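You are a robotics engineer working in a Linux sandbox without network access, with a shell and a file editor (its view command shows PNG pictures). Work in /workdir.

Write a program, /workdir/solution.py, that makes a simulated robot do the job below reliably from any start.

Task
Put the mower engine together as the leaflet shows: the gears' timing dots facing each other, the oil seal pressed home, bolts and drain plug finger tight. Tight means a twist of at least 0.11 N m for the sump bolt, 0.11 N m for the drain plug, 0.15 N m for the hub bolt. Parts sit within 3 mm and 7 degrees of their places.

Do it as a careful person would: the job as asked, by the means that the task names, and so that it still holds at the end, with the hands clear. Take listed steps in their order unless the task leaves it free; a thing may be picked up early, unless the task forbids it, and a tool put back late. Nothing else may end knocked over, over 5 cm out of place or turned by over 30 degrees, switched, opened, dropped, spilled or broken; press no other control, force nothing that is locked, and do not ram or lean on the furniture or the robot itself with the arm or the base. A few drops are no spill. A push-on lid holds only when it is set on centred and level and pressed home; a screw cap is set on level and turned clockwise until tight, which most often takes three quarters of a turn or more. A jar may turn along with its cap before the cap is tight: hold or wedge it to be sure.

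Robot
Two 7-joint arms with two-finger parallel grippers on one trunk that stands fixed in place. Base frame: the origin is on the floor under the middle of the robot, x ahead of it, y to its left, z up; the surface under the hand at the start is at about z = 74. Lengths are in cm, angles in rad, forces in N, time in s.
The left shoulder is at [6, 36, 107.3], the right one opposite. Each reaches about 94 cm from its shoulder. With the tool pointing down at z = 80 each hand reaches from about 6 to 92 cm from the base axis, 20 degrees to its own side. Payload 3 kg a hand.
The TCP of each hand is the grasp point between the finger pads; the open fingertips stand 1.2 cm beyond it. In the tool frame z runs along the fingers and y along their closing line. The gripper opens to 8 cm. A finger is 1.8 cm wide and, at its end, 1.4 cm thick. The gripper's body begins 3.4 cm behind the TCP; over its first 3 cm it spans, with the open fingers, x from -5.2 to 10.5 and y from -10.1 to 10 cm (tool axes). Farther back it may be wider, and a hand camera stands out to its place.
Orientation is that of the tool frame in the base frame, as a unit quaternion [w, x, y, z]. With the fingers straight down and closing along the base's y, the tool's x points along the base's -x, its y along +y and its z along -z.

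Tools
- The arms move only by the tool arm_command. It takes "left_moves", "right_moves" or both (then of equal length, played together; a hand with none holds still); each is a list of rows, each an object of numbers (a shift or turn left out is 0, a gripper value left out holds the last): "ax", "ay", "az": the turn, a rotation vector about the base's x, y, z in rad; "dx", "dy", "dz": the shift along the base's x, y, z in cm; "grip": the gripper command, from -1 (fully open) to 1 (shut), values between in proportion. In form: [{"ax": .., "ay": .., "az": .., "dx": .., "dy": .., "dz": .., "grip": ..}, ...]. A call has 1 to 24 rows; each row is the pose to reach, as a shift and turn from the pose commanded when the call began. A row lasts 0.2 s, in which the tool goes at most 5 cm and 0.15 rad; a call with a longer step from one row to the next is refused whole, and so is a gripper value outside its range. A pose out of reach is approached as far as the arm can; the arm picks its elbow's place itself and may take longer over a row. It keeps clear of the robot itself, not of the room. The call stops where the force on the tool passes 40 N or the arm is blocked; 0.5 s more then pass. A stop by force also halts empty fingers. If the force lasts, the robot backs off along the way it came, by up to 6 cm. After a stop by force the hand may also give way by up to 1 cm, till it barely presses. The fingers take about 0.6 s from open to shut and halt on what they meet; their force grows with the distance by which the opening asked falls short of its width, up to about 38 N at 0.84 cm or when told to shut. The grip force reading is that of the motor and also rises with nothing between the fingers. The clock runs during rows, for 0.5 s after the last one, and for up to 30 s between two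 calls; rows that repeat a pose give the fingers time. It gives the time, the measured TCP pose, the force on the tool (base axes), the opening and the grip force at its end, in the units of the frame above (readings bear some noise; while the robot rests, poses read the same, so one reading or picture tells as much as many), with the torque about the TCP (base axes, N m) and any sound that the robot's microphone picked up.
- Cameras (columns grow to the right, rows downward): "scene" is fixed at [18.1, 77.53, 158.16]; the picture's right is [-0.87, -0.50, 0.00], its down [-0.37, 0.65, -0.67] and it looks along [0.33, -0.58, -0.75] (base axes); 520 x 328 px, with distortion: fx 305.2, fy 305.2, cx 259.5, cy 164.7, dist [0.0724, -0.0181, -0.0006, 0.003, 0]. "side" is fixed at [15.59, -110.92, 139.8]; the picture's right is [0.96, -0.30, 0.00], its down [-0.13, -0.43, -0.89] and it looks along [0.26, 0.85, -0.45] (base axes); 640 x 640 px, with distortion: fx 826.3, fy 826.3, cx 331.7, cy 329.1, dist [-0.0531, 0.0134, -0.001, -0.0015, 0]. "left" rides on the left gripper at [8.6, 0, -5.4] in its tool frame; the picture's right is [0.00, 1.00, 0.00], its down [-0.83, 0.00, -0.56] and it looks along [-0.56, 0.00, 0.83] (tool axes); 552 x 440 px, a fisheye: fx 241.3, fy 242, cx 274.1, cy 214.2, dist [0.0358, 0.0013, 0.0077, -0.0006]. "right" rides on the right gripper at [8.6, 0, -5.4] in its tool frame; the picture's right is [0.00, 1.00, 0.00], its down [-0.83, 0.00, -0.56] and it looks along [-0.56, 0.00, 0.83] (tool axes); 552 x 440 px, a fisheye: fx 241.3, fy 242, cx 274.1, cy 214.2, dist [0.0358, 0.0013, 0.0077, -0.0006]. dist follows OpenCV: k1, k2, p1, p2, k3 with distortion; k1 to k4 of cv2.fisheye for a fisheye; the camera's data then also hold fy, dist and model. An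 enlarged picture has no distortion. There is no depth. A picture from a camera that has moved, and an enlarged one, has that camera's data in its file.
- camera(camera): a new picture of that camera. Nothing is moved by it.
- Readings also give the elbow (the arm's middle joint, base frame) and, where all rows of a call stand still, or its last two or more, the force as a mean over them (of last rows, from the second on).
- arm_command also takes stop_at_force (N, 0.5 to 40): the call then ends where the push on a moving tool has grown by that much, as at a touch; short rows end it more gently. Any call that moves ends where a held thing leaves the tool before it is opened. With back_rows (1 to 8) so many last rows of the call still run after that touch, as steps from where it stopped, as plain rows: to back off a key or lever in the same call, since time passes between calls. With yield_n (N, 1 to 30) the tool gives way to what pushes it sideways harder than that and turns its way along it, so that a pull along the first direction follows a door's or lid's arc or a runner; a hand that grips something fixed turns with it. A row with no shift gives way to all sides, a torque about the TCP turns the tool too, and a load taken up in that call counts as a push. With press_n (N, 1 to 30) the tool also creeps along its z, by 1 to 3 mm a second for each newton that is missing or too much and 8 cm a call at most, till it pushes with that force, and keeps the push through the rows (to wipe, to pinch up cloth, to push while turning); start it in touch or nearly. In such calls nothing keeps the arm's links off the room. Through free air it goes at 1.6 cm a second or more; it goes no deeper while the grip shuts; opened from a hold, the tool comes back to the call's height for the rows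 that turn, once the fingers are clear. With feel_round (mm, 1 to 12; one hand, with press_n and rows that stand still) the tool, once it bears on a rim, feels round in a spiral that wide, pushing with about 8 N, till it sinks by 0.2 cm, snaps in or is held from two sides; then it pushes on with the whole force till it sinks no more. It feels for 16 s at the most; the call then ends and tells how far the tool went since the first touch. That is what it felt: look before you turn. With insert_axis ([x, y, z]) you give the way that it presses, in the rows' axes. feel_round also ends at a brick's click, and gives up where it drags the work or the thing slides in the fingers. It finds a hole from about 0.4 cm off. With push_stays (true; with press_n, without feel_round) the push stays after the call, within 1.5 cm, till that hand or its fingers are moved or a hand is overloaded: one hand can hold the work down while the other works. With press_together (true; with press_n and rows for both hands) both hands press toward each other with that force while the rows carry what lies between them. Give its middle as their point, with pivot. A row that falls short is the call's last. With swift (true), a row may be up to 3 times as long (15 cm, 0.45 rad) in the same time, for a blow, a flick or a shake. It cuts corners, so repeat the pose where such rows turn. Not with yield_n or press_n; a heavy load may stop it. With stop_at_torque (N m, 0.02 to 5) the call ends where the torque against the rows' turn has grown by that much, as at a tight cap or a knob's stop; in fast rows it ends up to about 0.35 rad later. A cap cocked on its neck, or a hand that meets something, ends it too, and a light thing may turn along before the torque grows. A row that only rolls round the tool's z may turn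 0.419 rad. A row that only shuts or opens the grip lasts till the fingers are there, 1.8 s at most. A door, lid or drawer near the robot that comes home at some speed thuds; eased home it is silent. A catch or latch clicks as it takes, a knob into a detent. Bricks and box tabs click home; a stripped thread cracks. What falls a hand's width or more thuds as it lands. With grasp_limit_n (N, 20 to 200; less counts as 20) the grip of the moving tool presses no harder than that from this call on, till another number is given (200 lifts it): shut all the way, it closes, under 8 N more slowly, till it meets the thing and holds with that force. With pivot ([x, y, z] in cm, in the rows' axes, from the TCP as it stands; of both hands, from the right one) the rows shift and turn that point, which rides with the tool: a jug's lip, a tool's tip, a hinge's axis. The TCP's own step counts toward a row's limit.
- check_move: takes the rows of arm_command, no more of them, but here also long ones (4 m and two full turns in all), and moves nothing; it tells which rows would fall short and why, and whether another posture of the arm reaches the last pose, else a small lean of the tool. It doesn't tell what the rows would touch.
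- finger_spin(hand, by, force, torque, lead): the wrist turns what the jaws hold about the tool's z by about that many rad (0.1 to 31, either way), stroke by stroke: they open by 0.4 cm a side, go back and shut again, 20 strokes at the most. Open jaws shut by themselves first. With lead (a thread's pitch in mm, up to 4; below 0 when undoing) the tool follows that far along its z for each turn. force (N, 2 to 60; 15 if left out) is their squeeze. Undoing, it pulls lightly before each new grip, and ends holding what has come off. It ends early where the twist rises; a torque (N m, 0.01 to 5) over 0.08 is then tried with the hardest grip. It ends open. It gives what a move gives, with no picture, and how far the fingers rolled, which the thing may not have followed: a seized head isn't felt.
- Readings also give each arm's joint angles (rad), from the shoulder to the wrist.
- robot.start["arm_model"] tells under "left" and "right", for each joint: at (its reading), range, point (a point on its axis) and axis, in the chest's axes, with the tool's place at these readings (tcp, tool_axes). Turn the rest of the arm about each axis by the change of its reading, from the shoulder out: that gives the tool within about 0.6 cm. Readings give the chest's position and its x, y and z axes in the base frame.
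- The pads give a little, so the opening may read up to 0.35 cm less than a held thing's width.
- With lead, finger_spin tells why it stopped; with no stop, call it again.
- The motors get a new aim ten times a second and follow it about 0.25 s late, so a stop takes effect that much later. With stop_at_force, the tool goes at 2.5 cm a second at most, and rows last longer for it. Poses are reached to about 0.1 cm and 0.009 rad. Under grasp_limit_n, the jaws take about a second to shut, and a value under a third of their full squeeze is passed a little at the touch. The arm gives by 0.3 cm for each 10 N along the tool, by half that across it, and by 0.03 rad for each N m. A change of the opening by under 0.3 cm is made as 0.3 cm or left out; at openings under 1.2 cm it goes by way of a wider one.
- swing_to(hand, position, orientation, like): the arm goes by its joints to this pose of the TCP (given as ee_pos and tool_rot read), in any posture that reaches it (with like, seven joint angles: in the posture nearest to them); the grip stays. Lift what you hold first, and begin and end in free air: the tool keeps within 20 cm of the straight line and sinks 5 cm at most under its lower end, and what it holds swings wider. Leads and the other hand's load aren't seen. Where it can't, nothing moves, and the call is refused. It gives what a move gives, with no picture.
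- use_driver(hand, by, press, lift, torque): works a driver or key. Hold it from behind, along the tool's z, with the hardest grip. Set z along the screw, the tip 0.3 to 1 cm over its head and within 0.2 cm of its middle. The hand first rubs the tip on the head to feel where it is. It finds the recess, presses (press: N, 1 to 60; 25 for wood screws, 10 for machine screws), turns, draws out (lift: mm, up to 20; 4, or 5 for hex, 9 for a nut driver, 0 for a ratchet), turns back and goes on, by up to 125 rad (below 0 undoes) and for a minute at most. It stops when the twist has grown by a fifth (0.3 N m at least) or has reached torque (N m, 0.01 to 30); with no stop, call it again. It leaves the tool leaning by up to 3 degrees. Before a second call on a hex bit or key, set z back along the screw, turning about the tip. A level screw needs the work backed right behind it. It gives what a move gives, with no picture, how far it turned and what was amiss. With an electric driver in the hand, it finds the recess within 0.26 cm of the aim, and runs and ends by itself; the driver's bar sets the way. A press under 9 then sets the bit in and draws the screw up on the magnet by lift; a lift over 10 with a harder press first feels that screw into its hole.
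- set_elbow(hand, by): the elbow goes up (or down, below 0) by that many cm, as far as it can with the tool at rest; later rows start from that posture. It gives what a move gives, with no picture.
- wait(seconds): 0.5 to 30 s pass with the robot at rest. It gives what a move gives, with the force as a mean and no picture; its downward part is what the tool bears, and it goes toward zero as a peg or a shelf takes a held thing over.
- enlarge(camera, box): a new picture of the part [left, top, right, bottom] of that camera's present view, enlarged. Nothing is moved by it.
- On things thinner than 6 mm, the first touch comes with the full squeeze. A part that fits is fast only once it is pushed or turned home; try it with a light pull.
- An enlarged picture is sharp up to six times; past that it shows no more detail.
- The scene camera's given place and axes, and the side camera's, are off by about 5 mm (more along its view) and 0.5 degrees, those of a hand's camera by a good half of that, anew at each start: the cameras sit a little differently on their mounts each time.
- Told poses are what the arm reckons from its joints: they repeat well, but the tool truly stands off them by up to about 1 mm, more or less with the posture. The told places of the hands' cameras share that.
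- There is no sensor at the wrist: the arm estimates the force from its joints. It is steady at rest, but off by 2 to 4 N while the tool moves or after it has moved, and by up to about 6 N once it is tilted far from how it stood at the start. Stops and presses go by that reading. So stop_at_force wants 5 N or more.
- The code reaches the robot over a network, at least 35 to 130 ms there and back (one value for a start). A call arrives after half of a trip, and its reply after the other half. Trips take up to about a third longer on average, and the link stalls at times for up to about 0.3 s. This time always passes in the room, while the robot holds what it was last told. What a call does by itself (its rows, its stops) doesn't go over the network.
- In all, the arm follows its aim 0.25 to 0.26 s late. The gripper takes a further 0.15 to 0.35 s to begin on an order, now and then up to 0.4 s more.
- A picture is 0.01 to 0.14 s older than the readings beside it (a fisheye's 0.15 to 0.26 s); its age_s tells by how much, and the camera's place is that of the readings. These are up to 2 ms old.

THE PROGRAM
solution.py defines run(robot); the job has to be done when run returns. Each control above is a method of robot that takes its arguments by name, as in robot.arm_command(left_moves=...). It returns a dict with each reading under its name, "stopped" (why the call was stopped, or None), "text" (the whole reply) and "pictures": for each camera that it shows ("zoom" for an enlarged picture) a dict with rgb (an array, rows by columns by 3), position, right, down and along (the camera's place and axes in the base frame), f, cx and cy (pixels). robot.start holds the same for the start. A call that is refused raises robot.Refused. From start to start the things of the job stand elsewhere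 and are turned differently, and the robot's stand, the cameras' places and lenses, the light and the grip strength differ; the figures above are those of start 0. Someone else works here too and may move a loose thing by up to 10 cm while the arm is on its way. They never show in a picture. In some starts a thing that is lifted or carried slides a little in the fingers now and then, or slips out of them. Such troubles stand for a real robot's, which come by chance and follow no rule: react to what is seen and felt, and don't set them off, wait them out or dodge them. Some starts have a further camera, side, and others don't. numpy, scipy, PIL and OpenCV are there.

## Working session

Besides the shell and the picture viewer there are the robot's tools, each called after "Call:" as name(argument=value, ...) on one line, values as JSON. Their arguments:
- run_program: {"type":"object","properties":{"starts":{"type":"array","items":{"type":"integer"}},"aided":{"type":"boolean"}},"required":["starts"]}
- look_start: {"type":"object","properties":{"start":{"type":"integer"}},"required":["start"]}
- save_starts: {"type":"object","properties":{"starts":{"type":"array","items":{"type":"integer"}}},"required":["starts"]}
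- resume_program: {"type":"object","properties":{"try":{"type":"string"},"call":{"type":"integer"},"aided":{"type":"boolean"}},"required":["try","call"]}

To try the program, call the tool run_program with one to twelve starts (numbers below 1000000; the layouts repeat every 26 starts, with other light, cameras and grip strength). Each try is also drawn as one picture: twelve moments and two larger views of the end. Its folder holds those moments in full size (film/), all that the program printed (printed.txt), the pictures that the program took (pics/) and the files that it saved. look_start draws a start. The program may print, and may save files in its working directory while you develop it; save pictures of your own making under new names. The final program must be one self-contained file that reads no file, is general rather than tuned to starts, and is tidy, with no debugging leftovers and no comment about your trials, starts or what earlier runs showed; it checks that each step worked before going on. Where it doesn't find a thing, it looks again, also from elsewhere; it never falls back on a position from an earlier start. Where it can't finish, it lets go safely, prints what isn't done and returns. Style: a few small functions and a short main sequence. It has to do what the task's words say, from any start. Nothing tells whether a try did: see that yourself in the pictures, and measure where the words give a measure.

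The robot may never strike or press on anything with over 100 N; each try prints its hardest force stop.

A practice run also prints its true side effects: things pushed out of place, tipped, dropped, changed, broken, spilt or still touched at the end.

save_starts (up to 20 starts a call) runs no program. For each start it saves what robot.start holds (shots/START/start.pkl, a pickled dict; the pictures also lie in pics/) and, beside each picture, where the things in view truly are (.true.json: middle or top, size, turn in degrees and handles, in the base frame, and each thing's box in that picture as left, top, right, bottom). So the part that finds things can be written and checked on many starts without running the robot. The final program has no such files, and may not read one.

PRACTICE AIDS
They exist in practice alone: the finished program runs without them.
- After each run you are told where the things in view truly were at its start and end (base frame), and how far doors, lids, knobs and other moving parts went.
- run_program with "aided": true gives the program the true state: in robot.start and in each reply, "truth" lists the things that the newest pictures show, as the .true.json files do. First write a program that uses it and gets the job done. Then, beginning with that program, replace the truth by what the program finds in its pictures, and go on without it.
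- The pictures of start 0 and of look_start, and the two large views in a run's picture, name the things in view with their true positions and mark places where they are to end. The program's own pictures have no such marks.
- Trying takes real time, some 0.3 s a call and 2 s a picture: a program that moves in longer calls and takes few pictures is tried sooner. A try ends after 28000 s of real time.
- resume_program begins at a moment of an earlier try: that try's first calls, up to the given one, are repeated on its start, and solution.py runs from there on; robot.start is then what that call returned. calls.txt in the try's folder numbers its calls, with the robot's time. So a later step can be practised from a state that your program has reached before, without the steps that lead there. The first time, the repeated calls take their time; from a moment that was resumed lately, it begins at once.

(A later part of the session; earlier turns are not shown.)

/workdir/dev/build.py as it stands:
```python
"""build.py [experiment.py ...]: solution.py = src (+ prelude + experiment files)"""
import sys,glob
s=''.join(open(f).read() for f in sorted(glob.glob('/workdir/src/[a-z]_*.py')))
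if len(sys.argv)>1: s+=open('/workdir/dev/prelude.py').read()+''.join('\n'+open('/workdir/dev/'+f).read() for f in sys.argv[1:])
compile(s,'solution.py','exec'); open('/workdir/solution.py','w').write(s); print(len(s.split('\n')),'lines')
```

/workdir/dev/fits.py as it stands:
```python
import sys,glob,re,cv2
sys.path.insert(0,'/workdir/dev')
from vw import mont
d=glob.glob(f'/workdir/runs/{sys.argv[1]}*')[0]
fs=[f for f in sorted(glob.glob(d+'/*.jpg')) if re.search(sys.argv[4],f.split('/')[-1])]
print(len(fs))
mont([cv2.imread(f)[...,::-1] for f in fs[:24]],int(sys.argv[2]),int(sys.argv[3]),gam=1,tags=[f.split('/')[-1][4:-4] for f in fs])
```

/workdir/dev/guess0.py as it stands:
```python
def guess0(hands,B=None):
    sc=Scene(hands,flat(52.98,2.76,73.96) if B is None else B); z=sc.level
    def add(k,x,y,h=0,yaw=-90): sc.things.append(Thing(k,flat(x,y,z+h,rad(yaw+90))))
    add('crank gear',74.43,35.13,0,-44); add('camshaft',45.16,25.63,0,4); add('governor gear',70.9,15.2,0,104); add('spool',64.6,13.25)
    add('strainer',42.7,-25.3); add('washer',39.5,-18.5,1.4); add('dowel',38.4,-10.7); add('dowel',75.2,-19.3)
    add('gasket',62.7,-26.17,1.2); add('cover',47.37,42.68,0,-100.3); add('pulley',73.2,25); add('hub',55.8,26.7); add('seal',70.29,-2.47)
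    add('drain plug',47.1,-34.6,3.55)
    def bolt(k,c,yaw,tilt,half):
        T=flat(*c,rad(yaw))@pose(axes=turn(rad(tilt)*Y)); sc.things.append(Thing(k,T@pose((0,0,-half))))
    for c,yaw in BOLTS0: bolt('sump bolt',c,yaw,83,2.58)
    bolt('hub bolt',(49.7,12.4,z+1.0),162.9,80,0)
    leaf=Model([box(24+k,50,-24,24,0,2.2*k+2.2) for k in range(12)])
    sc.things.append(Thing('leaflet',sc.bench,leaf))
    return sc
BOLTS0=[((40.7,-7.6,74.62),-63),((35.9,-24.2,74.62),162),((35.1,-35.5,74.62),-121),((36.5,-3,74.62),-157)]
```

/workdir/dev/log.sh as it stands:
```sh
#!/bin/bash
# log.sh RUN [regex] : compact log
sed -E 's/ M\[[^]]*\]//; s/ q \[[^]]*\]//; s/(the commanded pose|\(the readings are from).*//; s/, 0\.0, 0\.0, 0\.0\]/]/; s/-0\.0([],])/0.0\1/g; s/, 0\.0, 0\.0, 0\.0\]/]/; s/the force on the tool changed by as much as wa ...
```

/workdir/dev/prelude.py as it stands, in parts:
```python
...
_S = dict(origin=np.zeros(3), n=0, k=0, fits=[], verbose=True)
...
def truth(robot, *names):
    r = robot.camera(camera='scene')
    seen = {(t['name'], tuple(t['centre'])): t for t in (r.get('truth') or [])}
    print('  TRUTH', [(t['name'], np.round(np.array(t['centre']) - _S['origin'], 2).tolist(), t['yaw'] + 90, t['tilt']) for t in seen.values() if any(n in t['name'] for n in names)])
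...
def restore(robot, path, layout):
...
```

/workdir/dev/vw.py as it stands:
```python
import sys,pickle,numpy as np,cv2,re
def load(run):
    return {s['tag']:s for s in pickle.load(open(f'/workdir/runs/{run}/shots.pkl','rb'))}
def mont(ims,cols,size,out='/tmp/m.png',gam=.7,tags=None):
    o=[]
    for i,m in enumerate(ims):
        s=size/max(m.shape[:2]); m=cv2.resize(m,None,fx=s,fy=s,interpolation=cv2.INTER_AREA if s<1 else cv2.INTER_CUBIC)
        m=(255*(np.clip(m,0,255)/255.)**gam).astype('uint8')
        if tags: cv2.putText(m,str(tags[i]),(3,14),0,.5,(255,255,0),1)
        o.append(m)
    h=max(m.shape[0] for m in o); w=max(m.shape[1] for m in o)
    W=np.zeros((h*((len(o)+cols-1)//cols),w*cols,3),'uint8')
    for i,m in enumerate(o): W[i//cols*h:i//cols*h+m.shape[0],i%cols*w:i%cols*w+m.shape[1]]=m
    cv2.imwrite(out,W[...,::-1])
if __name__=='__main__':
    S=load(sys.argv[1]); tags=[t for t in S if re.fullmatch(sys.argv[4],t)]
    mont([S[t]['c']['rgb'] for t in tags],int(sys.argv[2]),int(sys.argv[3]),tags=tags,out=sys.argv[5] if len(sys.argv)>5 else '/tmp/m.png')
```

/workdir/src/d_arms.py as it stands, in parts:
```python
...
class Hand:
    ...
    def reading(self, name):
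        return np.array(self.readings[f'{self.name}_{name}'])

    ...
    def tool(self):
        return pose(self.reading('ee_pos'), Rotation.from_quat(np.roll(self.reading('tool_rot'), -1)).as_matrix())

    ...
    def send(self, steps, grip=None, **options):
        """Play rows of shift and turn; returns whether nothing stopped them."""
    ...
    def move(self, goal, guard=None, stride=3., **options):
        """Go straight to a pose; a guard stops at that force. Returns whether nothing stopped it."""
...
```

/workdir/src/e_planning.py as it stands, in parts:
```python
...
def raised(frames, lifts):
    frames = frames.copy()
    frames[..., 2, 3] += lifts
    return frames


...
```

```bash
cd /workdir && dev/log.sh 012 | head -150
```

```text
   188 t295 wait r  {'seconds': 0.5} -> [-22.97, -64.74, 38.01] side -180 tilt 0.1 F[1.5, 0.4, -0.2] o2.16 g0.1
===== dowel
  plan 2.0038824935273793 left drop 0.0
   189 t300 swing l   -> [-14.6, -13.45, 34.01] side -165 tilt 0.1 F[0.1, 0.4, -1.3] o1.97 g0.1 dq 0.22
   190 t302 arm_c l 8x[0.0, 0.0, -20.35] g8.0  -> [-14.55, -13.48, 13.65] side -165 tilt 0.1 F[-2.2, 1.0, -3.1] o7.97 g0.0
  fit_0191_001_dowel share 0.95 at [-14.633 -13.48    0.024] yaw 0.0 axis [0. 0. 1.] moved [-0.042 -0.028  0.024] turned [0. 0. 0.]
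   192 t303 arm_c l 3x[-0.04, -0.03, -2.65]  -> [-14.66, -13.5, 10.99] side -165 tilt 0.1 F[-0.3, 0.3, -0.6] o7.97 g0.0
   193 t306 arm_c l 7x[0.0, 0.0, -4.83] {'saf': 10.0} -> [-14.59, -13.49, 6.16] side -165 tilt 0.1 F[-1.3, 1.2, 0.0] o7.97 g0.2
  fit_0194_002_dowel share 0.95 at [-14.686 -13.5     0.141] yaw 0.0 axis [0. 0. 1.] moved [-0.083 -0.02   0.117] turned [0. 0. 0.]
   195 t308 arm_c l 2x[0.0, 0.0, 0.0] g1.9  -> [-14.59, -13.49, 6.17] side -165 tilt 0.1 F[-1.2, 1.2, -0.1] o1.92 g0.0
   196 t311 arm_c l 9x[-0.05, -0.02, -3.38] {'saf': 10.0} -> [-14.65, -13.54, 2.8] side -165 tilt 0.1 F[0.3, 1.0, -2.7] o1.92 g0.0
   197 t312 arm_c l 2x[0.0, 0.0, 0.0] g0.0 {'grasp_limit_n': 200} -> [-14.66, -13.53, 2.82] side -165 tilt 0.1 F[0.3, 1.0, -1.2] o0.82 g38.2
   198 t314 arm_c l 7x[0.0, 0.0, 4.72]  -> [-14.68, -13.47, 7.52] side -165 tilt 0.1 F[-1.0, 0.2, -1.9] o0.82 g37.9
   199 t316 swing l   -> [-11.07, -12.02, 16.43] side 173 tilt 0.7 F[-2.4, 0.7, -0.8] o0.82 g38.1 dq 0.01
   200 t317 swing l   -> [-7.75, -10.24, 16.48] side 150 tilt 0.7 F[-1.0, 0.3, -2.4] o0.82 g37.5 dq 0.02
   201 t318 swing l   -> [-4.77, -8.35, 16.44] side 128 tilt 0.6 F[-0.4, -0.2, -2.6] o0.82 g38.1 dq 0.01
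   202 t320 swing l   -> [-1.96, -6.36, 16.53] side 105 tilt 0.3 F[-0.8, 0.2, -1.0] o0.82 g37.9 dq 0.05
   203 t321 arm_c l 3x[0.0, 0.0, -1.05]  -> [-1.94, -6.3, 15.43] side 105 tilt 0.3 F[-1.7, 0.4, -0.6] o0.82 g38.3
   204 t324 arm_c l 6x[0.0, 0.0, -3.96] {'saf': 10.0} -> [-1.92, -6.3, 11.51] side 105 tilt 0.3 F[-0.4, -0.1, 1.6] o0.82 g38.3
  fit_0205_003_dowel share 0.83 at [-1.99  -6.303  8.782] yaw -89.7 axis [ 0.001 -0.004  1.   ] moved [-0.098 -0.036 -0.049] turned [0. 0. 0.]
  fit_0205_004_dowel share 0.84 at [-1.982 -6.343  8.759] yaw -89.7 axis [0.001 0.003 1.   ] moved [-0.09  -0.076 -0.072] turned [-0.428 -0.005 -0.   ]
  fit_0206_005_case share 0.87 at [-0.028 -0.023  0.049] yaw 0.0 axis [0. 0. 1.] moved [-0.028 -0.023  0.049] turned [0. 0. 0.]
   207 t325 arm_c l 3x[0.07, 0.01, -0.3]  -> [-1.92, -6.32, 11.17] side 105 tilt 0.3 F[-1.1, -1.7, 1.6] o0.82 g37.8
  TRUTH [('dowel pin', [22.21, -22.05, 1.12], 16.0, 0), ('dowel pin', [-1.89, -6.35, 9.42], 81.0, 0)]
   209 t327 arm_c l 9x[0.0, 0.0, -1.6] {'saf': 10} -> [-1.91, -6.31, 10.81] side 105 tilt 0.3 F[-0.1, -1.9, 0.1] o0.82 g38.2 stopped in row 5 (left hand): TOUCH; 
   210 t328 arm_c l 7x[0.02, -0.01, -1.23] {'saf': 10} -> [-1.92, -6.29, 10.79] side 105 tilt 0.3 F[-0.7, 0.3, -0.5] o0.82 g37.5 stopped in row 3 (left hand): TOUCH; 
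  TRUTH [('dowel pin', [22.21, -22.05, 1.12], 16.0, 0), ('dowel pin', [-1.89, -6.35, 9.02], 81.0, 2)]
   212 t330 arm_c l 8x[0.0, 0.0, 0.0] {'press_n': 15, 'insert_axis': [0, 0, -1]} -> [-1.88, -6.35, 10.34] side 105 tilt 0.3 F[-5.5, 7.3, 15.0] o0.82 g37.8
  TRUTH [('dowel pin', [22.21, -22.05, 1.12], 16.0, 0), ('dowel pin', [-1.89, -6.35, 8.62], 81.0, 7)]
   214 t333 arm_c l 8x[0.0, 0.0, 0.0] {'press_n': 30, 'insert_axis': [0, 0, -1]} -> [-1.85, -6.42, 10.25] side 105 tilt 0.6 F[-10.6, 9.5, 30.6] o0.84 g37.9
  TRUTH [('dowel pin', [22.21, -22.05, 1.12], 16.0, 0), ('dowel pin', [-1.89, -6.35, 8.52], 80.0, 8)]
   216 t334 arm_c l 14x[0.0, 0.0, -1.8]  -> [-1.87, -6.42, 10.22] side 105 tilt 0.4 F[-5.4, 5.8, 3.2] o0.84 g37.7 stopped in row 4 (left hand): the force on the tool passed its limit at 43 N 
  TRUTH [('dowel pin', [22.21, -22.05, 1.12], 16.0, 0), ('dowel pin', [-1.89, -6.35, 8.52], 79.0, 8)]
   218 t336 arm_c l 7x[0.0, 0.0, -2.2]  -> [-1.86, -6.43, 10.21] side 105 tilt 0.5 F[-4.7, 5.1, 4.3] o0.84 g37.7 stopped in row 5 (left hand): the force on the tool passed its limit at 47 N 
  TRUTH [('dowel pin', [22.21, -22.05, 1.12], 16.0, 0), ('dowel pin', [-1.89, -6.35, 8.52], 79.0, 7)]
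   220 t338 arm_c l 2x[0.0, 0.0, 0.0] g1.7  -> [-1.87, -6.42, 10.21] side 105 tilt 0.5 F[-0.6, 2.3, -0.6] o1.73 g0.0
   221 t340 arm_c l 7x[-0.01, 0.01, 2.0]  -> [-1.82, -6.4, 12.08] side 105 tilt 0.5 F[-0.4, 1.5, -0.9] o1.73 g0.1
  TRUTH [('dowel pin', [22.21, -22.05, 1.12], 16.0, 0), ('dowel pin', [-1.89, -6.35, 8.52], 79.0, 7)]
  fit_0223_006_dowel share 0.61 at [-1.982 -6.339  6.936] yaw -90.0 axis [0. 0. 1.] moved [-0.058 -0.032  0.136] turned [0. 0. 0.]
   224 t343 arm_c l 10x[0.0, 0.0, 21.92]  -> [-1.83, -6.39, 34.14] side 105 tilt 0.7 F[-1.0, 0.7, -3.2] o1.73 g0.0
CHECKPOINT 224 {'done': 'dowel'}
===== dowel
  plan 3.034739959189814 right drop 0.0
   225 t347 swing l   -> [-23.04, 59.27, 37.97] side 180 tilt 0.2 F[-0.5, -0.3, -1.7] o1.73 g0.1 dq 0.03
   226 t349 swing r   -> [22.23, -21.98, 33.98] side -180 tilt 15.1 F[1.7, 1.7, 0.5] o2.16 g0.2 dq 0.02
   227 t352 arm_c r 8x[0.0, 0.0, -20.16] g8.0  -> [22.21, -22.08, 13.87] side -180 tilt 15.1 F[2.3, 1.2, 1.0] o7.99 g0.1
  fit_0228_007_dowel share 0.74 at [ 22.136 -22.099  -0.006] yaw 0.0 axis [0. 0. 1.] moved [-0.073 -0.047 -0.006] turned [0. 0. 0.]
   229 t353 arm_c r 3x[-0.07, -0.05, -2.84]  -> [22.17, -22.1, 11.01] side -180 tilt 15.1 F[2.0, 1.0, 1.0] o7.99 g0.1
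   230 t356 arm_c r 7x[0.0, 0.0, -4.66] {'saf': 10.0} -> [22.19, -22.12, 6.36] side -180 tilt 15.1 F[1.2, 0.0, 0.9] o7.99 g0.1
  fit_0231_008_dowel share 0.75 at [ 22.134 -22.071  -0.032] yaw 0.0 axis [0. 0. 1.] moved [-0.002 -0.002 -0.025] turned [0. 0. 0.]
   232 t358 arm_c r 2x[0.0, 0.0, 0.0] g1.9  -> [22.19, -22.12, 6.36] side -180 tilt 15.1 F[1.3, -0.1, 0.7] o1.92 g0.1
   233 t360 arm_c r 10x[0.0, 0.03, -3.53] {'saf': 10.0} -> [22.18, -22.09, 2.82] side -180 tilt 15.1 F[2.4, -0.5, 1.5] o1.92 g0.0
   234 t362 arm_c r 2x[0.0, 0.0, 0.0] g0.0 {'grasp_limit_n': 200} -> [22.18, -22.09, 2.83] side -180 tilt 15.1 F[2.4, -0.5, 1.5] o0.86 g37.8
   235 t364 arm_c r 7x[0.0, 0.0, 4.34]  -> [22.12, -22.08, 7.19] side -180 tilt 15.1 F[2.9, -0.4, 0.0] o0.86 g38.1
   236 t365 swing r   -> [19.46, -14.76, 8.06] side -157 tilt 12.1 F[1.5, 0.6, 1.2] o0.86 g37.6 dq 0.01
   237 t366 swing r   -> [15.76, -7.75, 17.08] side -133 tilt 9.8 F[2.8, 0.7, 0.7] o0.86 g37.8 dq 0.01
   238 t368 swing r   -> [11.12, -0.95, 17.09] side -109 tilt 9.5 F[1.6, 0.2, 1.8] o0.86 g37.9 dq 0.01
   239 t369 swing r   -> [5.59, 5.39, 17.06] side -85 tilt 11.2 F[2.0, 0.3, 0.5] o0.86 g37.6 dq 0.03
   240 t370 swing r   -> [-0.88, 11.15, 17.06] side -60 tilt 14.8 F[1.7, 0.5, 1.9] o0.86 g38.4 dq 0.01
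   241 t371 arm_c r 3x[0.0, 0.0, -3.08]  -> [-0.87, 11.1, 13.95] side -60 tilt 14.8 F[1.2, -0.2, 1.0] o0.86 g37.8
   242 t373 arm_c r 5x[0.0, 0.0, -2.31] {'saf': 10.0} -> [-0.88, 11.11, 11.7] side -60 tilt 14.8 F[1.2, 1.5, 0.0] o0.86 g37.7
  fit_0243_009_dowel share 0.93 at [-0.875 11.068  8.84 ] yaw 120.0 axis [-0.003  0.003  1.   ] moved [-0.006  0.018  0.002] turned [0. 0. 0.]
  fit_0243_010_dowel share 0.95 at [-0.878 11.068  8.835] yaw 120.0 axis [-0.004  0.01   1.   ] moved [-0.009  0.018 -0.004] turned [-0.436 -0.048 -0.002]
  fit_0244_011_case share 0.85 at [ 0.065 -0.024 -0.072] yaw 0.0 axis [0. 0. 1.] moved [ 0.065 -0.024 -0.072] turned [0. 0. 0.]
   245 t375 arm_c r 3x[0.07, -0.04, -0.47]  -> [-0.83, 11.02, 11.2] side -60 tilt 14.8 F[1.2, 0.7, -0.1] o0.86 g37.7
  TRUTH [('dowel pin', [-0.89, 11.15, 9.52], 134.0, 0), ('dowel pin', [-1.89, -6.35, 8.52], 79.0, 7)]
   247 t377 arm_c r 9x[0.0, 0.0, -1.6] {'saf': 10} -> [-0.81, 11.05, 10.66] side -60 tilt 14.8 F[1.8, -0.1, 0.0] o0.86 g38.4 stopped in row 6 (right hand): TOUCH; 
   248 t378 arm_c r 7x[0.01, 0.01, -1.07] {'saf': 10} -> [-0.78, 11.03, 10.41] side -60 tilt 15.3 F[3.0, 0.3, -0.3] o0.86 g37.4 stopped in row 5 (right hand): TOUCH; 
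   249 t380 arm_c r 6x[-0.02, 0.03, -0.82] {'saf': 10} -> [-0.78, 11.03, 10.41] side -60 tilt 15.2 F[2.5, 0.7, 1.4] o0.86 g38.2 stopped in row 4 (right hand): TOUCH; 
  TRUTH [('dowel pin', [-0.89, 11.15, 8.72], 134.0, 0), ('dowel pin', [-1.89, -6.35, 8.52], 79.0, 7)]
   251 t397 arm_c r 8x[0.0, 0.0, 0.0] {'press_n': 15, 'insert_axis': [0, 0, -1], 'feel_round': 1} -> [-0.81, 11.02, 10.1] side -59 tilt 15.5 F[-0.5, 3.2, 6.0] o0.86 g38.3 the right tool went since the first touch: [0.0, -0.02, -0.33]
  TRUTH [('dowel pin', [-0.89, 11.15, 8.42], 135.0, 0), ('dowel pin', [-1.89, -6.35, 8.52], 79.0, 7)]
   253 t414 arm_c r 8x[0.0, 0.0, 0.0] {'press_n': 30, 'insert_axis': [0, 0, -1], 'feel_round': 1} -> [-0.78, 11.0, 9.82] side -60 tilt 15.5 F[0.9, 1.3, 8.8] o0.86 g38.1 the right tool went since the first touch: [0.0, -0.02, -0.27]
  TRUTH [('dowel pin', [-0.89, 11.15, 8.12], 133.0, 1), ('dowel pin', [-1.89, -6.35, 8.52], 79.0, 7)]
   255 t417 arm_c r 14x[0.0, 0.0, -1.8]  -> [-0.82, 11.03, 9.34] side -60 tilt 15.1 F[-1.5, -1.4, 2.7] o0.89 g38.0 stopped in row 14 (right hand): the force on the tool passed its limit at 74 N 
  TRUTH [('dowel pin', [-0.89, 11.15, 7.92], 133.0, 0), ('dowel pin', [-1.89, -6.35, 8.52], 79.0, 7)]
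   257 t419 arm_c r 2x[0.0, 0.0, 0.0] g1.7  -> [-0.82, 11.03, 9.34] side -60 tilt 15.0 F[1.5, 0.8, 0.6] o1.68 g0.1
   258 t421 arm_c r 6x[0.0, 0.0, 2.0]  -> [-0.75, 11.04, 11.3] side -60 tilt 15.0 F[1.2, -0.2, 0.2] o1.68 g0.0
  TRUTH [('dowel pin', [-0.89, 11.15, 7.92], 133.0, 0), ('dowel pin', [-1.89, -6.35, 8.52], 79.0, 7)]
  fit_0260_012_dowel share 0.97 at [-0.854 11.045  6.769] yaw 120.0 axis [ 0. -0.  1.] moved [ 0.018 -0.005 -0.031] turned [0. 0. 0.]
   261 t424 arm_c r 10x[0.0, 0.0, 22.7]  -> [-0.78, 11.05, 34.02] side -60 tilt 15.0 F[1.0, 0.3, 1.5] o1.68 g0.1
CHECKPOINT 261 {'done': 'dowel'}
===== gasket
  plan 7.286163071283348 right drop 0.34754063197556206
   262 t427 swing r   -> [14.76, -26.33, 33.96] side -83 tilt 39.8 F[0.9, 1.7, 1.1] o1.68 g0.1 dq 0.01
   263 t430 arm_c r 8x[0.0, 0.0, -20.6] g8.0  -> [14.79, -26.36, 13.41] side -83 tilt 39.9 F[0.3, 2.0, -0.8] o7.99 g0.0
  fit_0264_013_gasket share 0.90 at [  9.684 -29.042   1.187] yaw 0.2 axis [0. 0. 1.] moved [-0.025  0.    -0.013] turned [ 0.     0.    -0.289]
   265 t431 arm_c r 3x[-0.03, -0.1, -2.4]  -> [14.71, -26.4, 11.0] side -83 tilt 39.9 F[1.2, 2.7, 1.3] o7.99 g0.2
   266 t434 arm_c r 8x[0.0, 0.0, -5.11] {'saf': 10.0} -> [14.71, -26.42, 5.85] side -83 tilt 39.9 F[0.7, 1.0, 0.8] o7.99 g0.1
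  fit_0267_014_gasket share 0.91 at [  9.679 -29.033   1.181] yaw 0.2 axis [0. 0. 1.] moved [-0.005  0.01  -0.006] turned [0.    0.    0.236]
   268 t436 arm_c r 2x[0.0, 0.0, 0.0] g1.8  -> [14.71, -26.41, 5.86] side -83 tilt 39.9 F[0.8, 1.2, 1.0] o1.78 g0.1
   269 t439 arm_c r 10x[0.0, 0.01, -3.51] {'saf': 10.0} -> [14.73, -26.41, 2.4] side -83 tilt 39.9 F[0.8, 1.4, 0.9] o1.78 g0.1
   270 t440 arm_c r 2x[0.0, 0.0, 0.0] g0.0 {'grasp_limit_n': 20} -> [14.72, -26.42, 2.4] side -83 tilt 39.9 F[1.0, 1.5, 0.9] o0.7 g29.7
   271 t442 arm_c r 7x[0.0, 0.0, 4.77]  -> [14.7, -26.47, 7.12] side -83 tilt 39.9 F[0.3, 1.0, 0.4] o0.7 g30.2
   272 t444 swing r   -> [14.45, -19.25, 11.4] side -84 tilt 40.8 F[1.4, 1.7, -0.7] o0.7 g30.2 dq 0.00
   273 t445 swing r   -> [12.74, -11.84, 21.59] side -85 tilt 41.2 F[1.4, 2.1, 0.7] o0.7 g29.7 dq 0.02
   274 t446 swing r   -> [9.68, -4.62, 21.54] side -85 tilt 40.7 F[0.4, 1.2, -0.4] o0.7 g30.1 dq 0.02
   275 t448 swing r   -> [5.02, 2.56, 21.58] side -83 tilt 39.9 F[-0.4, 2.5, 0.5] o0.7 g30.3 dq 0.01
   276 t450 arm_c r 3x[0.0, 0.0, -3.17]  -> [5.05, 2.59, 18.4] side -84 tilt 39.9 F[-0.2, 1.7, -0.3] o0.7 g29.8
   277 t453 arm_c r 10x[0.0, 0.0, -7.16] {'saf': 10.0} -> [5.03, 2.59, 11.29] side -83 tilt 40.0 F[0.7, 2.0, 1.8] o0.7 g29.9
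  fit_0278_015_gasket share 0.38 at [-0.045 -0.065 10.08 ] yaw -0.6 axis [-0.001  0.002  1.   ] moved [-0.017 -0.076  0.01 ] turned [ 0.    -0.001 -0.332]
  fit_0278_016_gasket share 0.42 at [-0.018 -0.149  9.987] yaw -1.0 axis [-0.    -0.037  0.999] moved [ 0.01  -0.16  -0.082] turned [ 2.22   0.064 -0.808]
  fit_0279_017_case share 0.78 at [ 0.022 -0.001 -0.062] yaw 0.0 axis [0. 0. 1.] moved [ 0.022 -0.001 -0.062] turned [0. 0. 0.]
   280 t455 arm_c r 3x[0.02, 0.1, -0.47, 0.0, 0.0, 0.01]  -> [5.06, 2.64, 10.81] side -83 tilt 40.0 F[1.2, 2.7, 1.9] o0.7 g29.8
  TRUTH [('sump gasket', [-1.89, 1.65, 9.52], 7.0, 2)]
   282 t457 arm_c r 8x[0.0, 0.0, -1.25] {'saf': 10} -> [5.09, 2.68, 9.54] side -83 tilt 40.0 F[1.3, 2.0, 3.8] o0.65 g28.8
left 0.053554457584357965
  TRUTH [('sump gasket', [-1.79, 1.65, 9.42], 7.0, 10)]
   284 t458 arm_c r 2x[0.0, 0.0, 0.0] g1.6  -> [5.09, 2.67, 9.54] side -83 tilt 40.0 F[1.7, 2.6, 1.7] o1.56 g0.0
   285 t460 arm_c r 7x[0.02, -0.03, 2.05]  -> [5.1, 2.68, 11.57] side -83 tilt 40.0 F[1.1, 0.6, 0.6] o1.56 g0.0
  TRUTH [('sump gasket', [-1.89, 1.65, 9.02], 7.0, 6)]
  fit_0287_018_gasket share 0.60 at [ 0.037 -0.039  7.852] yaw 0.2 axis [-0. -0.  1.] moved [ 0.037 -0.039 -0.148] turned [-0.    0.    0.21]
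   288 t463 arm_c r 10x[0.0, 0.0, 22.43]  -> [5.07, 2.61, 33.99] side -83 tilt 39.9 F[1.0, 1.7, 0.5] o1.56 g0.1
CHECKPOINT 288 {'done': 'gasket'}
===== cover
  plan 3.24447269976695 left drop 2.129070578254172
   289 t468 swing r   -> [-23.07, -64.77, 38.02] side 180 tilt 0.1 F[1.1, 0.8, -1.3] o1.56 g0.0 dq 0.04
   290 t471 swing l   -> [-5.56, 39.87, 34.0] side 65 tilt 14.9 F[0.0, 1.1, -2.1] o1.73 g0.1 dq 0.03
   291 t473 arm_c l 7x[0.0, 0.0, -18.01] g8.0  -> [-5.64, 39.95, 15.94] side 65 tilt 15.0 F[-2.9, 0.0, -0.8] o7.97 g0.0
  fit_0292_019_cover share 0.83 at [-5.614 40.001  0.031] yaw -10.2 axis [0. 0. 1.] moved [ 0.007 -0.046  0.031] turned [0.    0.    0.111]
   293 t474 arm_c l 4x[0.01, 0.07, -4.99]  -> [-5.65, 39.96, 11.01] side 65 tilt 15.0 F[-1.2, 2.5, -0.3] o7.97 g0.1
   294 t476 arm_c l 5x[0.0, 0.0, -2.48] {'saf': 10.0} -> [-5.61, 39.97, 8.49] side 65 tilt 15.0 F[-1.3, -0.3, -1.6] o7.97 g0.1
  fit_0295_020_cover share 0.80 at [-5.615 39.995  0.066] yaw -10.2 axis [0. 0. 1.] moved [-0.031 -0.006  0.034] turned [ 0.     0.    -0.252]
   296 t478 arm_c l 2x[0.0, 0.0, 0.0] g5.3  -> [-5.61, 39.97, 8.49] side 65 tilt 15.0 F[-1.3, -0.3, -1.6] o5.28 g0.0
   297 t481 arm_c l 9x[0.0, -0.01, -3.47] {'saf': 10.0} -> [-5.58, 39.94, 5.1] side 65 tilt 15.0 F[-0.7, -0.7, -1.2] o5.28 g0.1
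   298 t483 arm_c l 2x[0.0, 0.0, 0.0] g0.0 {'grasp_limit_n': 200} -> [-5.6, 39.96, 5.0] side 65 tilt 15.1 F[0.1, -2.1, -1.0] o4.37 g37.7
   299 t485 arm_c l 7x[0.0, 0.0, 4.96]  -> [-5.62, 39.96, 9.99] side 65 tilt 15.1 F[-0.3, 0.3, -6.3] o4.37 g38.1
   300 t487 swing l   -> [-1.43, 33.49, 10.04] side 67 tilt 14.0 F[-2.6, 1.3, -7.3] o4.37 g38.3 dq 0.01
   301 t488 swing l   -> [1.3, 25.83, 16.15] side 69 tilt 13.7 F[-2.2, 0.8, -8.0] o4.37 g38.4 dq 0.07
   302 t490 swing l   -> [2.7, 17.52, 24.95] side 71 tilt 13.9 F[-3.8, -0.3, -8.3] o4.37 g38.3 dq 0.15
   303 t491 swing l   -> [2.22, 8.7, 24.91] side 73 tilt 14.2 F[-1.0, 0.0, -6.1] o4.37 g37.8 dq 0.01
   304 t492 swing l   -> [0.04, 0.01, 25.0] side 75 tilt 15.1 F[0.8, 2.1, -7.7] o4.37 g38.2 dq 0.08
   305 t493 arm_c l 3x[0.0, 0.0, -2.11]  -> [0.01, 0.03, 22.83] side 75 tilt 15.1 F[-0.4, 0.4, -7.0] o4.37 g38.1
   306 t495 arm_c l 4x[0.0, 0.0, -2.0] {'saf': 10.0} -> [0.09, 0.04, 21.19] side 75 tilt 15.0 F[-2.0, 1.0, 0.6] o4.37 g38.1
TROUBLE the hand met something on its way down
```

```bash
cd /workdir && python3 dev/fits.py 012 3 552 '_0(04|06|14|15|18|20)_'
```

```text
6
```

View /tmp/m.png

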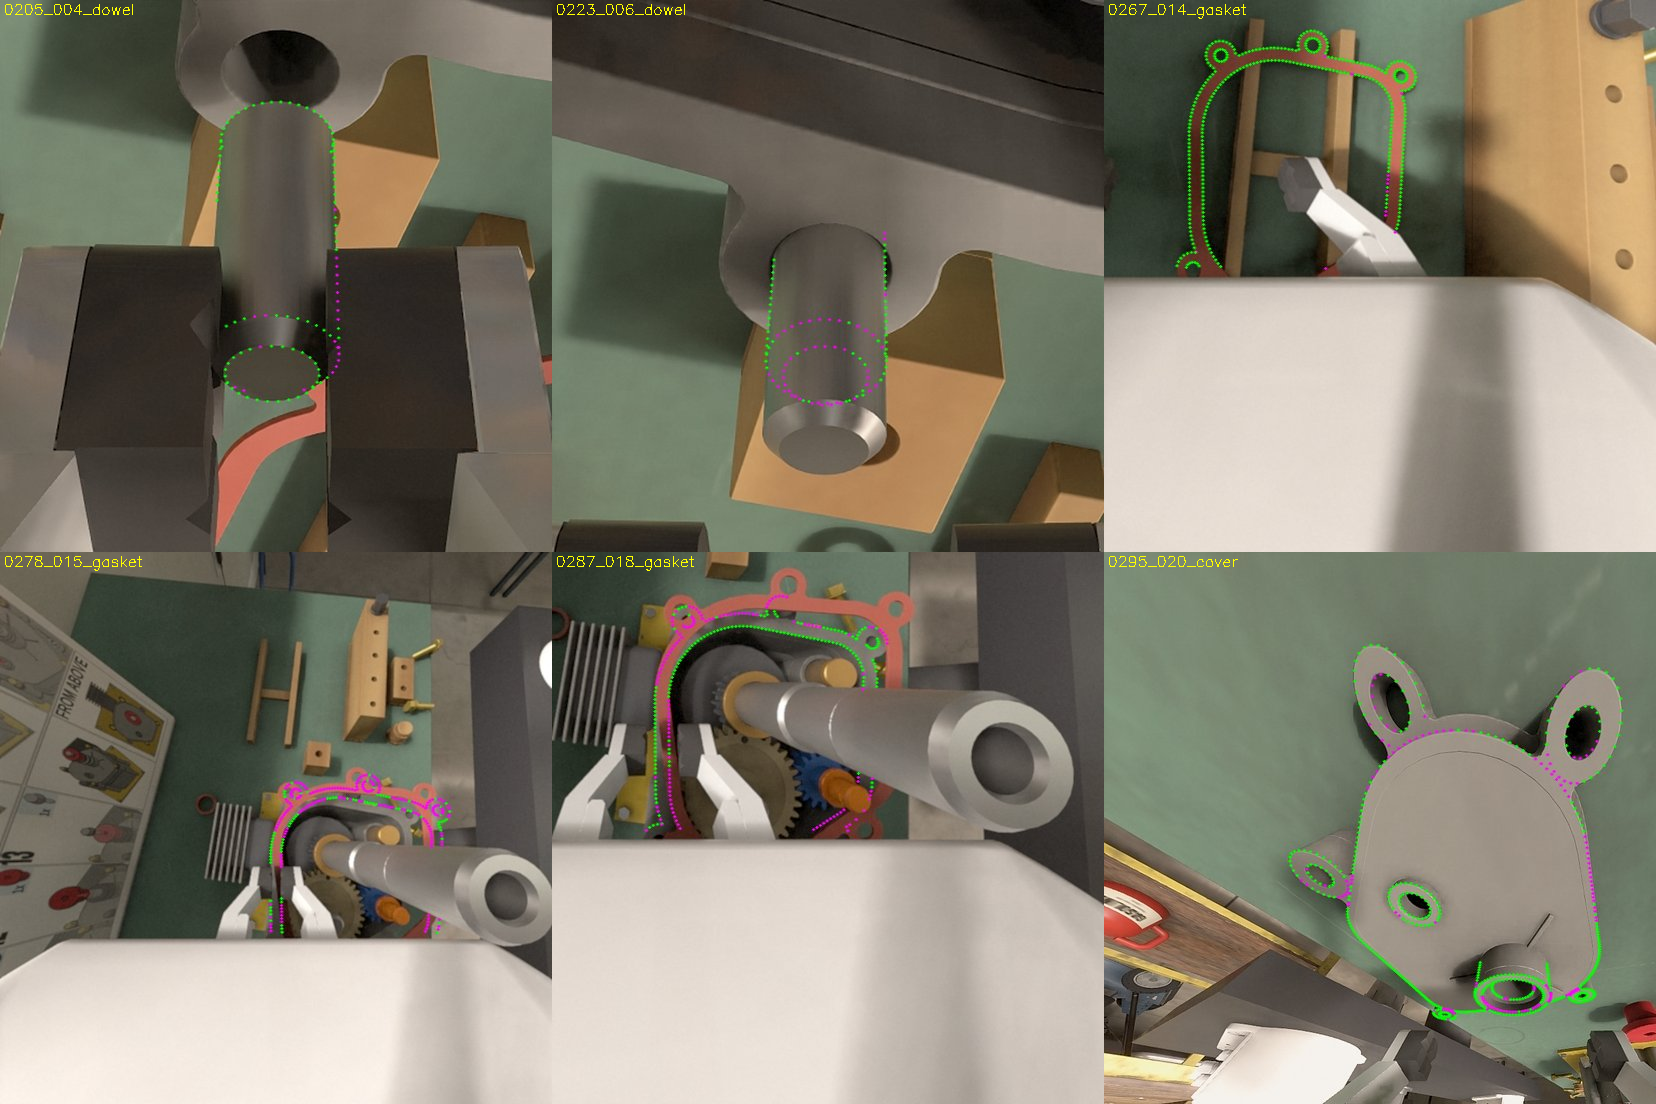

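```bash
cd /workdir && cat > dev/x3.py <<'E'
def run(robot):
    robot, scene, _ = restore(robot, '/workdir/runs/011_start0/state_0187.pkl', 0)
    hand = scene.hands[0]; top = hand.tool; truth(robot, 'dowel')
    hand.send(np.zeros((3, 6))); f0 = hand.reading('wrist_force')
    side = np.zeros(3)
    for k in range(16):
        hand.send([np.r_[side[:2], -.2, 0, 0, 0]] * 3); truth(robot, 'dowel')
        f = hand.reading('wrist_force') - f0
        side = .012 * f * (abs(f) > 2) + .7 * (top - hand.tool)[:3, 3]
        print('   aim', hand.aim[:3, 3] - _S['origin'], 'f', f)
        if hand.tool[2, 3] < scene.level + 9.55 or f[2] > 34: break
    hand.move(raised(hand.tool, 1.8), stride=.3); truth(robot, 'dowel')
    hand.move(top); truth(robot, 'dowel')
    hand.send(np.zeros((20, 6)), press_n=25, yield_n=3, insert_axis=[0, 0, -1]); truth(robot, 'dowel')
    hand.send(np.zeros((20, 6)), press_n=30, yield_n=2, insert_axis=[0, 0, -1]); truth(robot, 'dowel')
E
python3 dev/build.py guess0.py x3.py
```

```text
1037 lines
```

Call:
resume_program(try="012_start0", call=207, aided=true)

```text
start 0: the program ran to its end; ended at 361 s after 43 calls; force stops 0; side effects: en dowel1 is still touched; picture: runs/013_start0/film.png
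truly, at the start (base frame, cm): crank gear middle [74.5, 35.2, 75.1], turned -44.0 degrees; camshaft middle [45.2, 25.7, 78.0], turned 4.0 degrees; governor gear middle [70.9, 15.2, 75.1], turned 104.0 degrees; governor spool middle [64.6, 13.3, 74.7], turned 79.0 degrees; oil strainer middle [42.7, -25.3, 75.5], turned -86.0 degrees; thrust washer middle [39.5, -18.5, 75.5], turned -90.0 degrees; dowel pin middle [75.2, -19.3, 75.2], turned -74.0 degrees; dowel pin middle [38.4, -10.7, 75.2], turned 82.0 degrees; sump gasket middle [61.1, -23.8, 75.3], turned -90.0 degrees; sump cover middle [46.2, 45.4, 76.6], turned -100.0 degrees; drive pulley middle [73.2, 25.0, 74.9], turned 44.0 degrees; drive hub middle [55.9, 26.7, 75.6], turned -152.0 degrees; oil seal middle [70.3, -2.4, 74.4], turned -92.0 degrees; sump bolt middle [35.9, -24.2, 74.6], turned -108.0 degrees; sump bolt middle [35.1, -35.5, 74.6], turned -31.0 degrees; sump bolt middle [40.7, -7.6, 74.7], turned 27.0 degrees
truly, at the end (base frame, cm): crank gear middle [53.0, 2.8, 82.1], turned -90.0 degrees; camshaft middle [53.0, 8.2, 80.4], turned -91.0 degrees; governor gear middle [48.0, 6.9, 82.1], turned 68.0 degrees; governor spool middle [48.0, 6.9, 83.8], turned -161.0 degrees; oil strainer middle [47.6, 0.4, 81.3], turned -26.0 degrees; thrust washer middle [53.0, 2.8, 83.3], turned -49.0 degrees; dowel pin middle [75.2, -19.3, 75.2], turned -74.0 degrees; dowel pin middle [51.1, -3.5, 82.0], turned -13.0 degrees; sump gasket middle [61.1, -23.8, 75.3], turned -90.0 degrees; sump cover middle [46.2, 45.4, 76.6], turned -100.0 degrees; drive pulley middle [73.2, 25.0, 74.9], turned 44.0 degrees; drive hub middle [55.9, 26.7, 75.6], turned -152.0 degrees; oil seal middle [70.3, -2.4, 74.4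], turned -92.0 degrees; sump bolt middle [35.9, -24.2, 74.6], turned -108.0 degrees; sump bolt middle [35.1, -35.5, 74.6], turned -31.0 degrees; sump bolt middle [40.7, -7.6, 74.7], turned 27.0 degrees
3)]
   aim [-1.988 -6.162  9.562] f [-2.4  5.1 17. ]
   215 t344 arm_c l 3x[-0.03, 0.03, -0.2, 0.0, 0.0, 0.0]  -> [-1.92, -6.27, 9.65] side 105 tilt 0.7 F[-4.6, 4.3, 18.9] M[0.07, -0.06, -0.05] o0.84 g37.8
  TRUTH [('dowel pin', [22.21, -22.05, 1.12], 16.0, 0), ('dowel pin', [-1.89, -6.25, 7.92], 79.0, 3)]
   aim [-1.921 -6.273  9.652] f [-3.5  6.1 17.4]
   217 t345 arm_c l 3x[-0.04, 0.05, -0.2, 0.0, 0.0, 0.0]  -> [-1.91, -6.27, 9.64] side 105 tilt 0.8 F[-3.9, 1.8, 20.6] M[0.06, 0.03, -0.05] o0.84 g37.8
  TRUTH [('dowel pin', [22.21, -22.05, 1.12], 16.0, 0), ('dowel pin', [-1.89, -6.25, 7.92], 79.0, 3)]
   aim [-1.956 -6.22   9.452] f [-2.8  3.6 19.1]
   219 t346 arm_c l 3x[-0.03, 0.02, -0.2, 0.0, 0.0, 0.0]  -> [-1.91, -6.27, 9.64] side 105 tilt 0.9 F[-3.8, 3.8, 24.5] M[0.08, 0.02, -0.05] o0.84 g38.0
  TRUTH [('dowel pin', [22.21, -22.05, 1.12], 16.0, 0), ('dowel pin', [-1.89, -6.25, 7.92], 79.0, 3)]
   aim [-1.911 -6.273  9.642] f [-2.7  5.6 23. ]
   221 t348 arm_c l 3x[-0.03, 0.05, -0.2, 0.0, 0.0, 0.0]  -> [-1.92, -6.26, 9.64] side 105 tilt 1.0 F[-3.3, 2.9, 27.8] M[0.06, 0.03, -0.04] o0.84 g37.5
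  TRUTH [('dowel pin', [22.21, -22.05, 1.12], 16.0, 0), ('dowel pin', [-1.89, -6.25, 7.92], 79.0, 3)]
   aim [-1.944 -6.226  9.442] f [-2.2  4.7 26.3]
   223 t350 arm_c l 9x[0.02, -0.04, 2.0, -0.0, -0.0, 0.0]  -> [-2.01, -6.14, 9.65] side 105 tilt 0.6 F[7.9, -5.9, -11.5] M[-0.07, -0.18, 0.0] o0.82 g37.9
  TRUTH [('dowel pin', [22.21, -22.05, 1.12], 16.0, 0), ('dowel pin', [-1.99, -6.25, 7.92], 79.0, 1)]
   225 t351 arm_c l 3x[0.1, -0.16, 1.56, 0.01, 0.01, 0.01]  -> [-2.1, -6.16, 11.57] side 106 tilt 0.7 F[-1.3, 1.6, -1.1] M[-0.17, -0.15, -0.07] o0.0 g28.8 stopped in row 3 (left hand): the held thing left the tool; the commanded pose is now the measured one
  TRUTH [('dowel pin', [22.21, -22.05, 1.12], 16.0, 0), ('dowel pin', [-1.99, -6.25, 8.12], 77.0, 5)]
   227 t356 arm_c l 20x[0.0, 0.0, 0.0, 0.0, 0.0, 0.0] {'press_n': 25, 'yield_n': 3, 'insert_axis': [0, 0, -1]} -> [-1.93, -6.26, 10.34] side 106 tilt 0.2 F[-3.4, 3.3, 25.1] M[-0.08, -0.05, -0.01] o0.0 g28.8
  TRUTH [('dowel pin', [22.21, -22.05, 1.12], 16.0, 0), ('dowel pin', [-1.89, -6.25, 7.92], 77.0, 2)]
   229 t360 arm_c l 20x[0.0, 0.0, 0.0, 0.0, 0.0, 0.0] {'press_n': 30, 'yield_n': 2, 'insert_axis': [0, 0, -1]} -> [-1.99, -6.19, 10.34] side 106 tilt 0.5 F[-1.6, 0.6, 29.6] M[-0.09, -0.01, -0.01] o0.0 g28.6
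  TRUTH [('dowel pin', [22.21, -22.05, 1.12], 16.0, 0), ('dowel pin', [-1.89, -6.25, 7.92], 77.0, 1)]
```

```bash
cd /workdir && dev/log.sh 013 | sed "s/('dowel pin', \[22.21, -22.05, 1.12\], 16.0, 0), //"
```

```text
   188 t326 wait r  {'seconds': 0.5} -> [-22.97, -64.72, 38.01] side -180 tilt 0.1 F[1.0, 2.3, 1.2] o2.16 g0.0
  TRUTH [('dowel pin', [-1.89, -6.35, 9.42], 81.0, 0)]
   190 t328 arm_c l 3x[0.0, 0.0, 0.0]  -> [-1.91, -6.3, 11.21] side 105 tilt 0.3 F[-1.1, -1.8, 1.5] o0.82 g38.0
   191 t329 arm_c l 3x[0.0, 0.0, -0.2]  -> [-1.89, -6.31, 10.98] side 105 tilt 0.3 F[-0.9, -0.2, 1.1] o0.82 g37.8
  TRUTH [('dowel pin', [-1.89, -6.35, 9.22], 81.0, 0)]
   aim [-1.911 -6.303 11.012] f [ 0.2  1.6 -0.4]
   193 t330 arm_c l 3x[-0.01, 0.01, -0.2]  -> [-1.9, -6.29, 10.83] side 105 tilt 0.3 F[-0.8, 0.6, 0.8] o0.82 g37.6
  TRUTH [('dowel pin', [-1.89, -6.35, 9.02], 81.0, 1)]
   aim [-1.925 -6.296 10.812] f [ 0.3  2.4 -0.7]
   195 t331 arm_c l 3x[-0.01, 0.02, -0.2]  -> [-1.91, -6.28, 10.81] side 105 tilt 0.3 F[-2.0, 2.1, 5.1] o0.82 g38.1
  TRUTH [('dowel pin', [-1.89, -6.35, 9.02], 81.0, 1)]
   aim [-1.932 -6.274 10.612] f [-0.9  3.9  3.6]
   197 t333 arm_c l 3x[0.0, 0.03, -0.2]  -> [-1.9, -6.27, 10.8] side 105 tilt 0.3 F[-3.3, 3.3, 9.1] o0.82 g38.1
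  TRUTH [('dowel pin', [-1.89, -6.35, 9.02], 81.0, 1)]
   aim [-1.901 -6.273 10.802] f [-2.2  5.1  7.6]
   199 t334 arm_c l 3x[-0.03, 0.04, -0.2]  -> [-1.9, -6.26, 10.78] side 105 tilt 0.1 F[-4.6, 4.6, 13.2] o0.82 g38.2
  TRUTH [('dowel pin', [-1.89, -6.35, 9.02], 81.0, 1)]
   aim [-1.935 -6.232 10.602] f [-3.5  6.4 11.7]
   201 t335 arm_c l 3x[-0.05, 0.05, -0.2]  -> [-1.93, -6.24, 10.76] side 105 tilt 0.3 F[-4.1, 3.5, 16.7] o0.82 g38.3
  TRUTH [('dowel pin', [-1.89, -6.35, 9.02], 81.0, 1)]
   aim [-1.931 -6.243 10.762] f [-3.   5.3 15.2]
   203 t336 arm_c l 3x[-0.02, 0.02, -0.2]  -> [-1.9, -6.24, 10.28] side 105 tilt 0.4 F[-1.9, 1.1, 7.9] o0.82 g38.0
  TRUTH [('dowel pin', [-1.89, -6.35, 8.52], 80.0, 2)]
   aim [-1.953 -6.221 10.562] f [-0.8  2.9  6.4]
   205 t338 arm_c l 3x[-0.01, -0.01, -0.2]  -> [-1.88, -6.26, 10.2] side 105 tilt 0.5 F[-2.4, 1.7, 11.3] o0.82 g38.3
  TRUTH [('dowel pin', [-1.89, -6.35, 8.42], 80.0, 2)]
   aim [-1.96  -6.228 10.362] f [-1.3  3.5  9.8]
   207 t339 arm_c l 3x[-0.02, 0.01, -0.2]  -> [-1.93, -6.26, 10.11] side 105 tilt 0.6 F[-0.2, 0.8, 11.3] o0.84 g37.8
  TRUTH [('dowel pin', [-1.89, -6.35, 8.42], 80.0, 2)]
   aim [-1.981 -6.214 10.162] f [0.9 2.6 9.8]
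   209 t340 arm_c l 3x[0.01, 0.0, -0.2]  -> [-1.89, -6.26, 10.02] side 105 tilt 0.5 F[-2.4, 2.9, 14.9] o0.84 g38.0
  TRUTH [('dowel pin', [-1.89, -6.35, 8.32], 80.0, 3)]
   aim [-1.967 -6.211  9.962] f [-1.3  4.7 13.4]
   211 t341 arm_c l 3x[-0.01, 0.03, -0.2]  -> [-1.9, -6.27, 9.87] side 105 tilt 0.6 F[-2.3, 1.7, 14.3] o0.84 g38.1
  TRUTH [('dowel pin', [-1.89, -6.25, 8.12], 80.0, 3)]
   aim [-1.981 -6.183  9.762] f [-1.2  3.5 12.8]
   213 t343 arm_c l 3x[-0.01, 0.02, -0.2]  -> [-1.91, -6.25, 9.79] side 105 tilt 0.7 F[-3.5, 3.3, 18.5] o0.84 g38.3
  TRUTH [('dowel pin', [-1.89, -6.25, 8.12], 80.0, 3)]
   aim [-1.988 -6.162  9.562] f [-2.4  5.1 17. ]
   215 t344 arm_c l 3x[-0.03, 0.03, -0.2]  -> [-1.92, -6.27, 9.65] side 105 tilt 0.7 F[-4.6, 4.3, 18.9] o0.84 g37.8
  TRUTH [('dowel pin', [-1.89, -6.25, 7.92], 79.0, 3)]
   aim [-1.921 -6.273  9.652] f [-3.5  6.1 17.4]
   217 t345 arm_c l 3x[-0.04, 0.05, -0.2]  -> [-1.91, -6.27, 9.64] side 105 tilt 0.8 F[-3.9, 1.8, 20.6] o0.84 g37.8
  TRUTH [('dowel pin', [-1.89, -6.25, 7.92], 79.0, 3)]
   aim [-1.956 -6.22   9.452] f [-2.8  3.6 19.1]
   219 t346 arm_c l 3x[-0.03, 0.02, -0.2]  -> [-1.91, -6.27, 9.64] side 105 tilt 0.9 F[-3.8, 3.8, 24.5] o0.84 g38.0
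  TRUTH [('dowel pin', [-1.89, -6.25, 7.92], 79.0, 3)]
   aim [-1.911 -6.273  9.642] f [-2.7  5.6 23. ]
   221 t348 arm_c l 3x[-0.03, 0.05, -0.2]  -> [-1.92, -6.26, 9.64] side 105 tilt 1.0 F[-3.3, 2.9, 27.8] o0.84 g37.5
  TRUTH [('dowel pin', [-1.89, -6.25, 7.92], 79.0, 3)]
   aim [-1.944 -6.226  9.442] f [-2.2  4.7 26.3]
   223 t350 arm_c l 9x[0.02, -0.04, 2.0]  -> [-2.01, -6.14, 9.65] side 105 tilt 0.6 F[7.9, -5.9, -11.5] o0.82 g37.9
  TRUTH [('dowel pin', [-1.99, -6.25, 7.92], 79.0, 1)]
   225 t351 arm_c l 3x[0.1, -0.16, 1.56, 0.01, 0.01, 0.01]  -> [-2.1, -6.16, 11.57] side 106 tilt 0.7 F[-1.3, 1.6, -1.1] o0.0 g28.8 stopped in row 3 (left hand): the held thing left the tool; 
  TRUTH [('dowel pin', [-1.99, -6.25, 8.12], 77.0, 5)]
   227 t356 arm_c l 20x[0.0, 0.0, 0.0] {'press_n': 25, 'yield_n': 3, 'insert_axis': [0, 0, -1]} -> [-1.93, -6.26, 10.34] side 106 tilt 0.2 F[-3.4, 3.3, 25.1] o0.0 g28.8
  TRUTH [('dowel pin', [-1.89, -6.25, 7.92], 77.0, 2)]
   229 t360 arm_c l 20x[0.0, 0.0, 0.0] {'press_n': 30, 'yield_n': 2, 'insert_axis': [0, 0, -1]} -> [-1.99, -6.19, 10.34] side 106 tilt 0.5 F[-1.6, 0.6, 29.6] o0.0 g28.6
  TRUTH [('dowel pin', [-1.89, -6.25, 7.92], 77.0, 1)]
```

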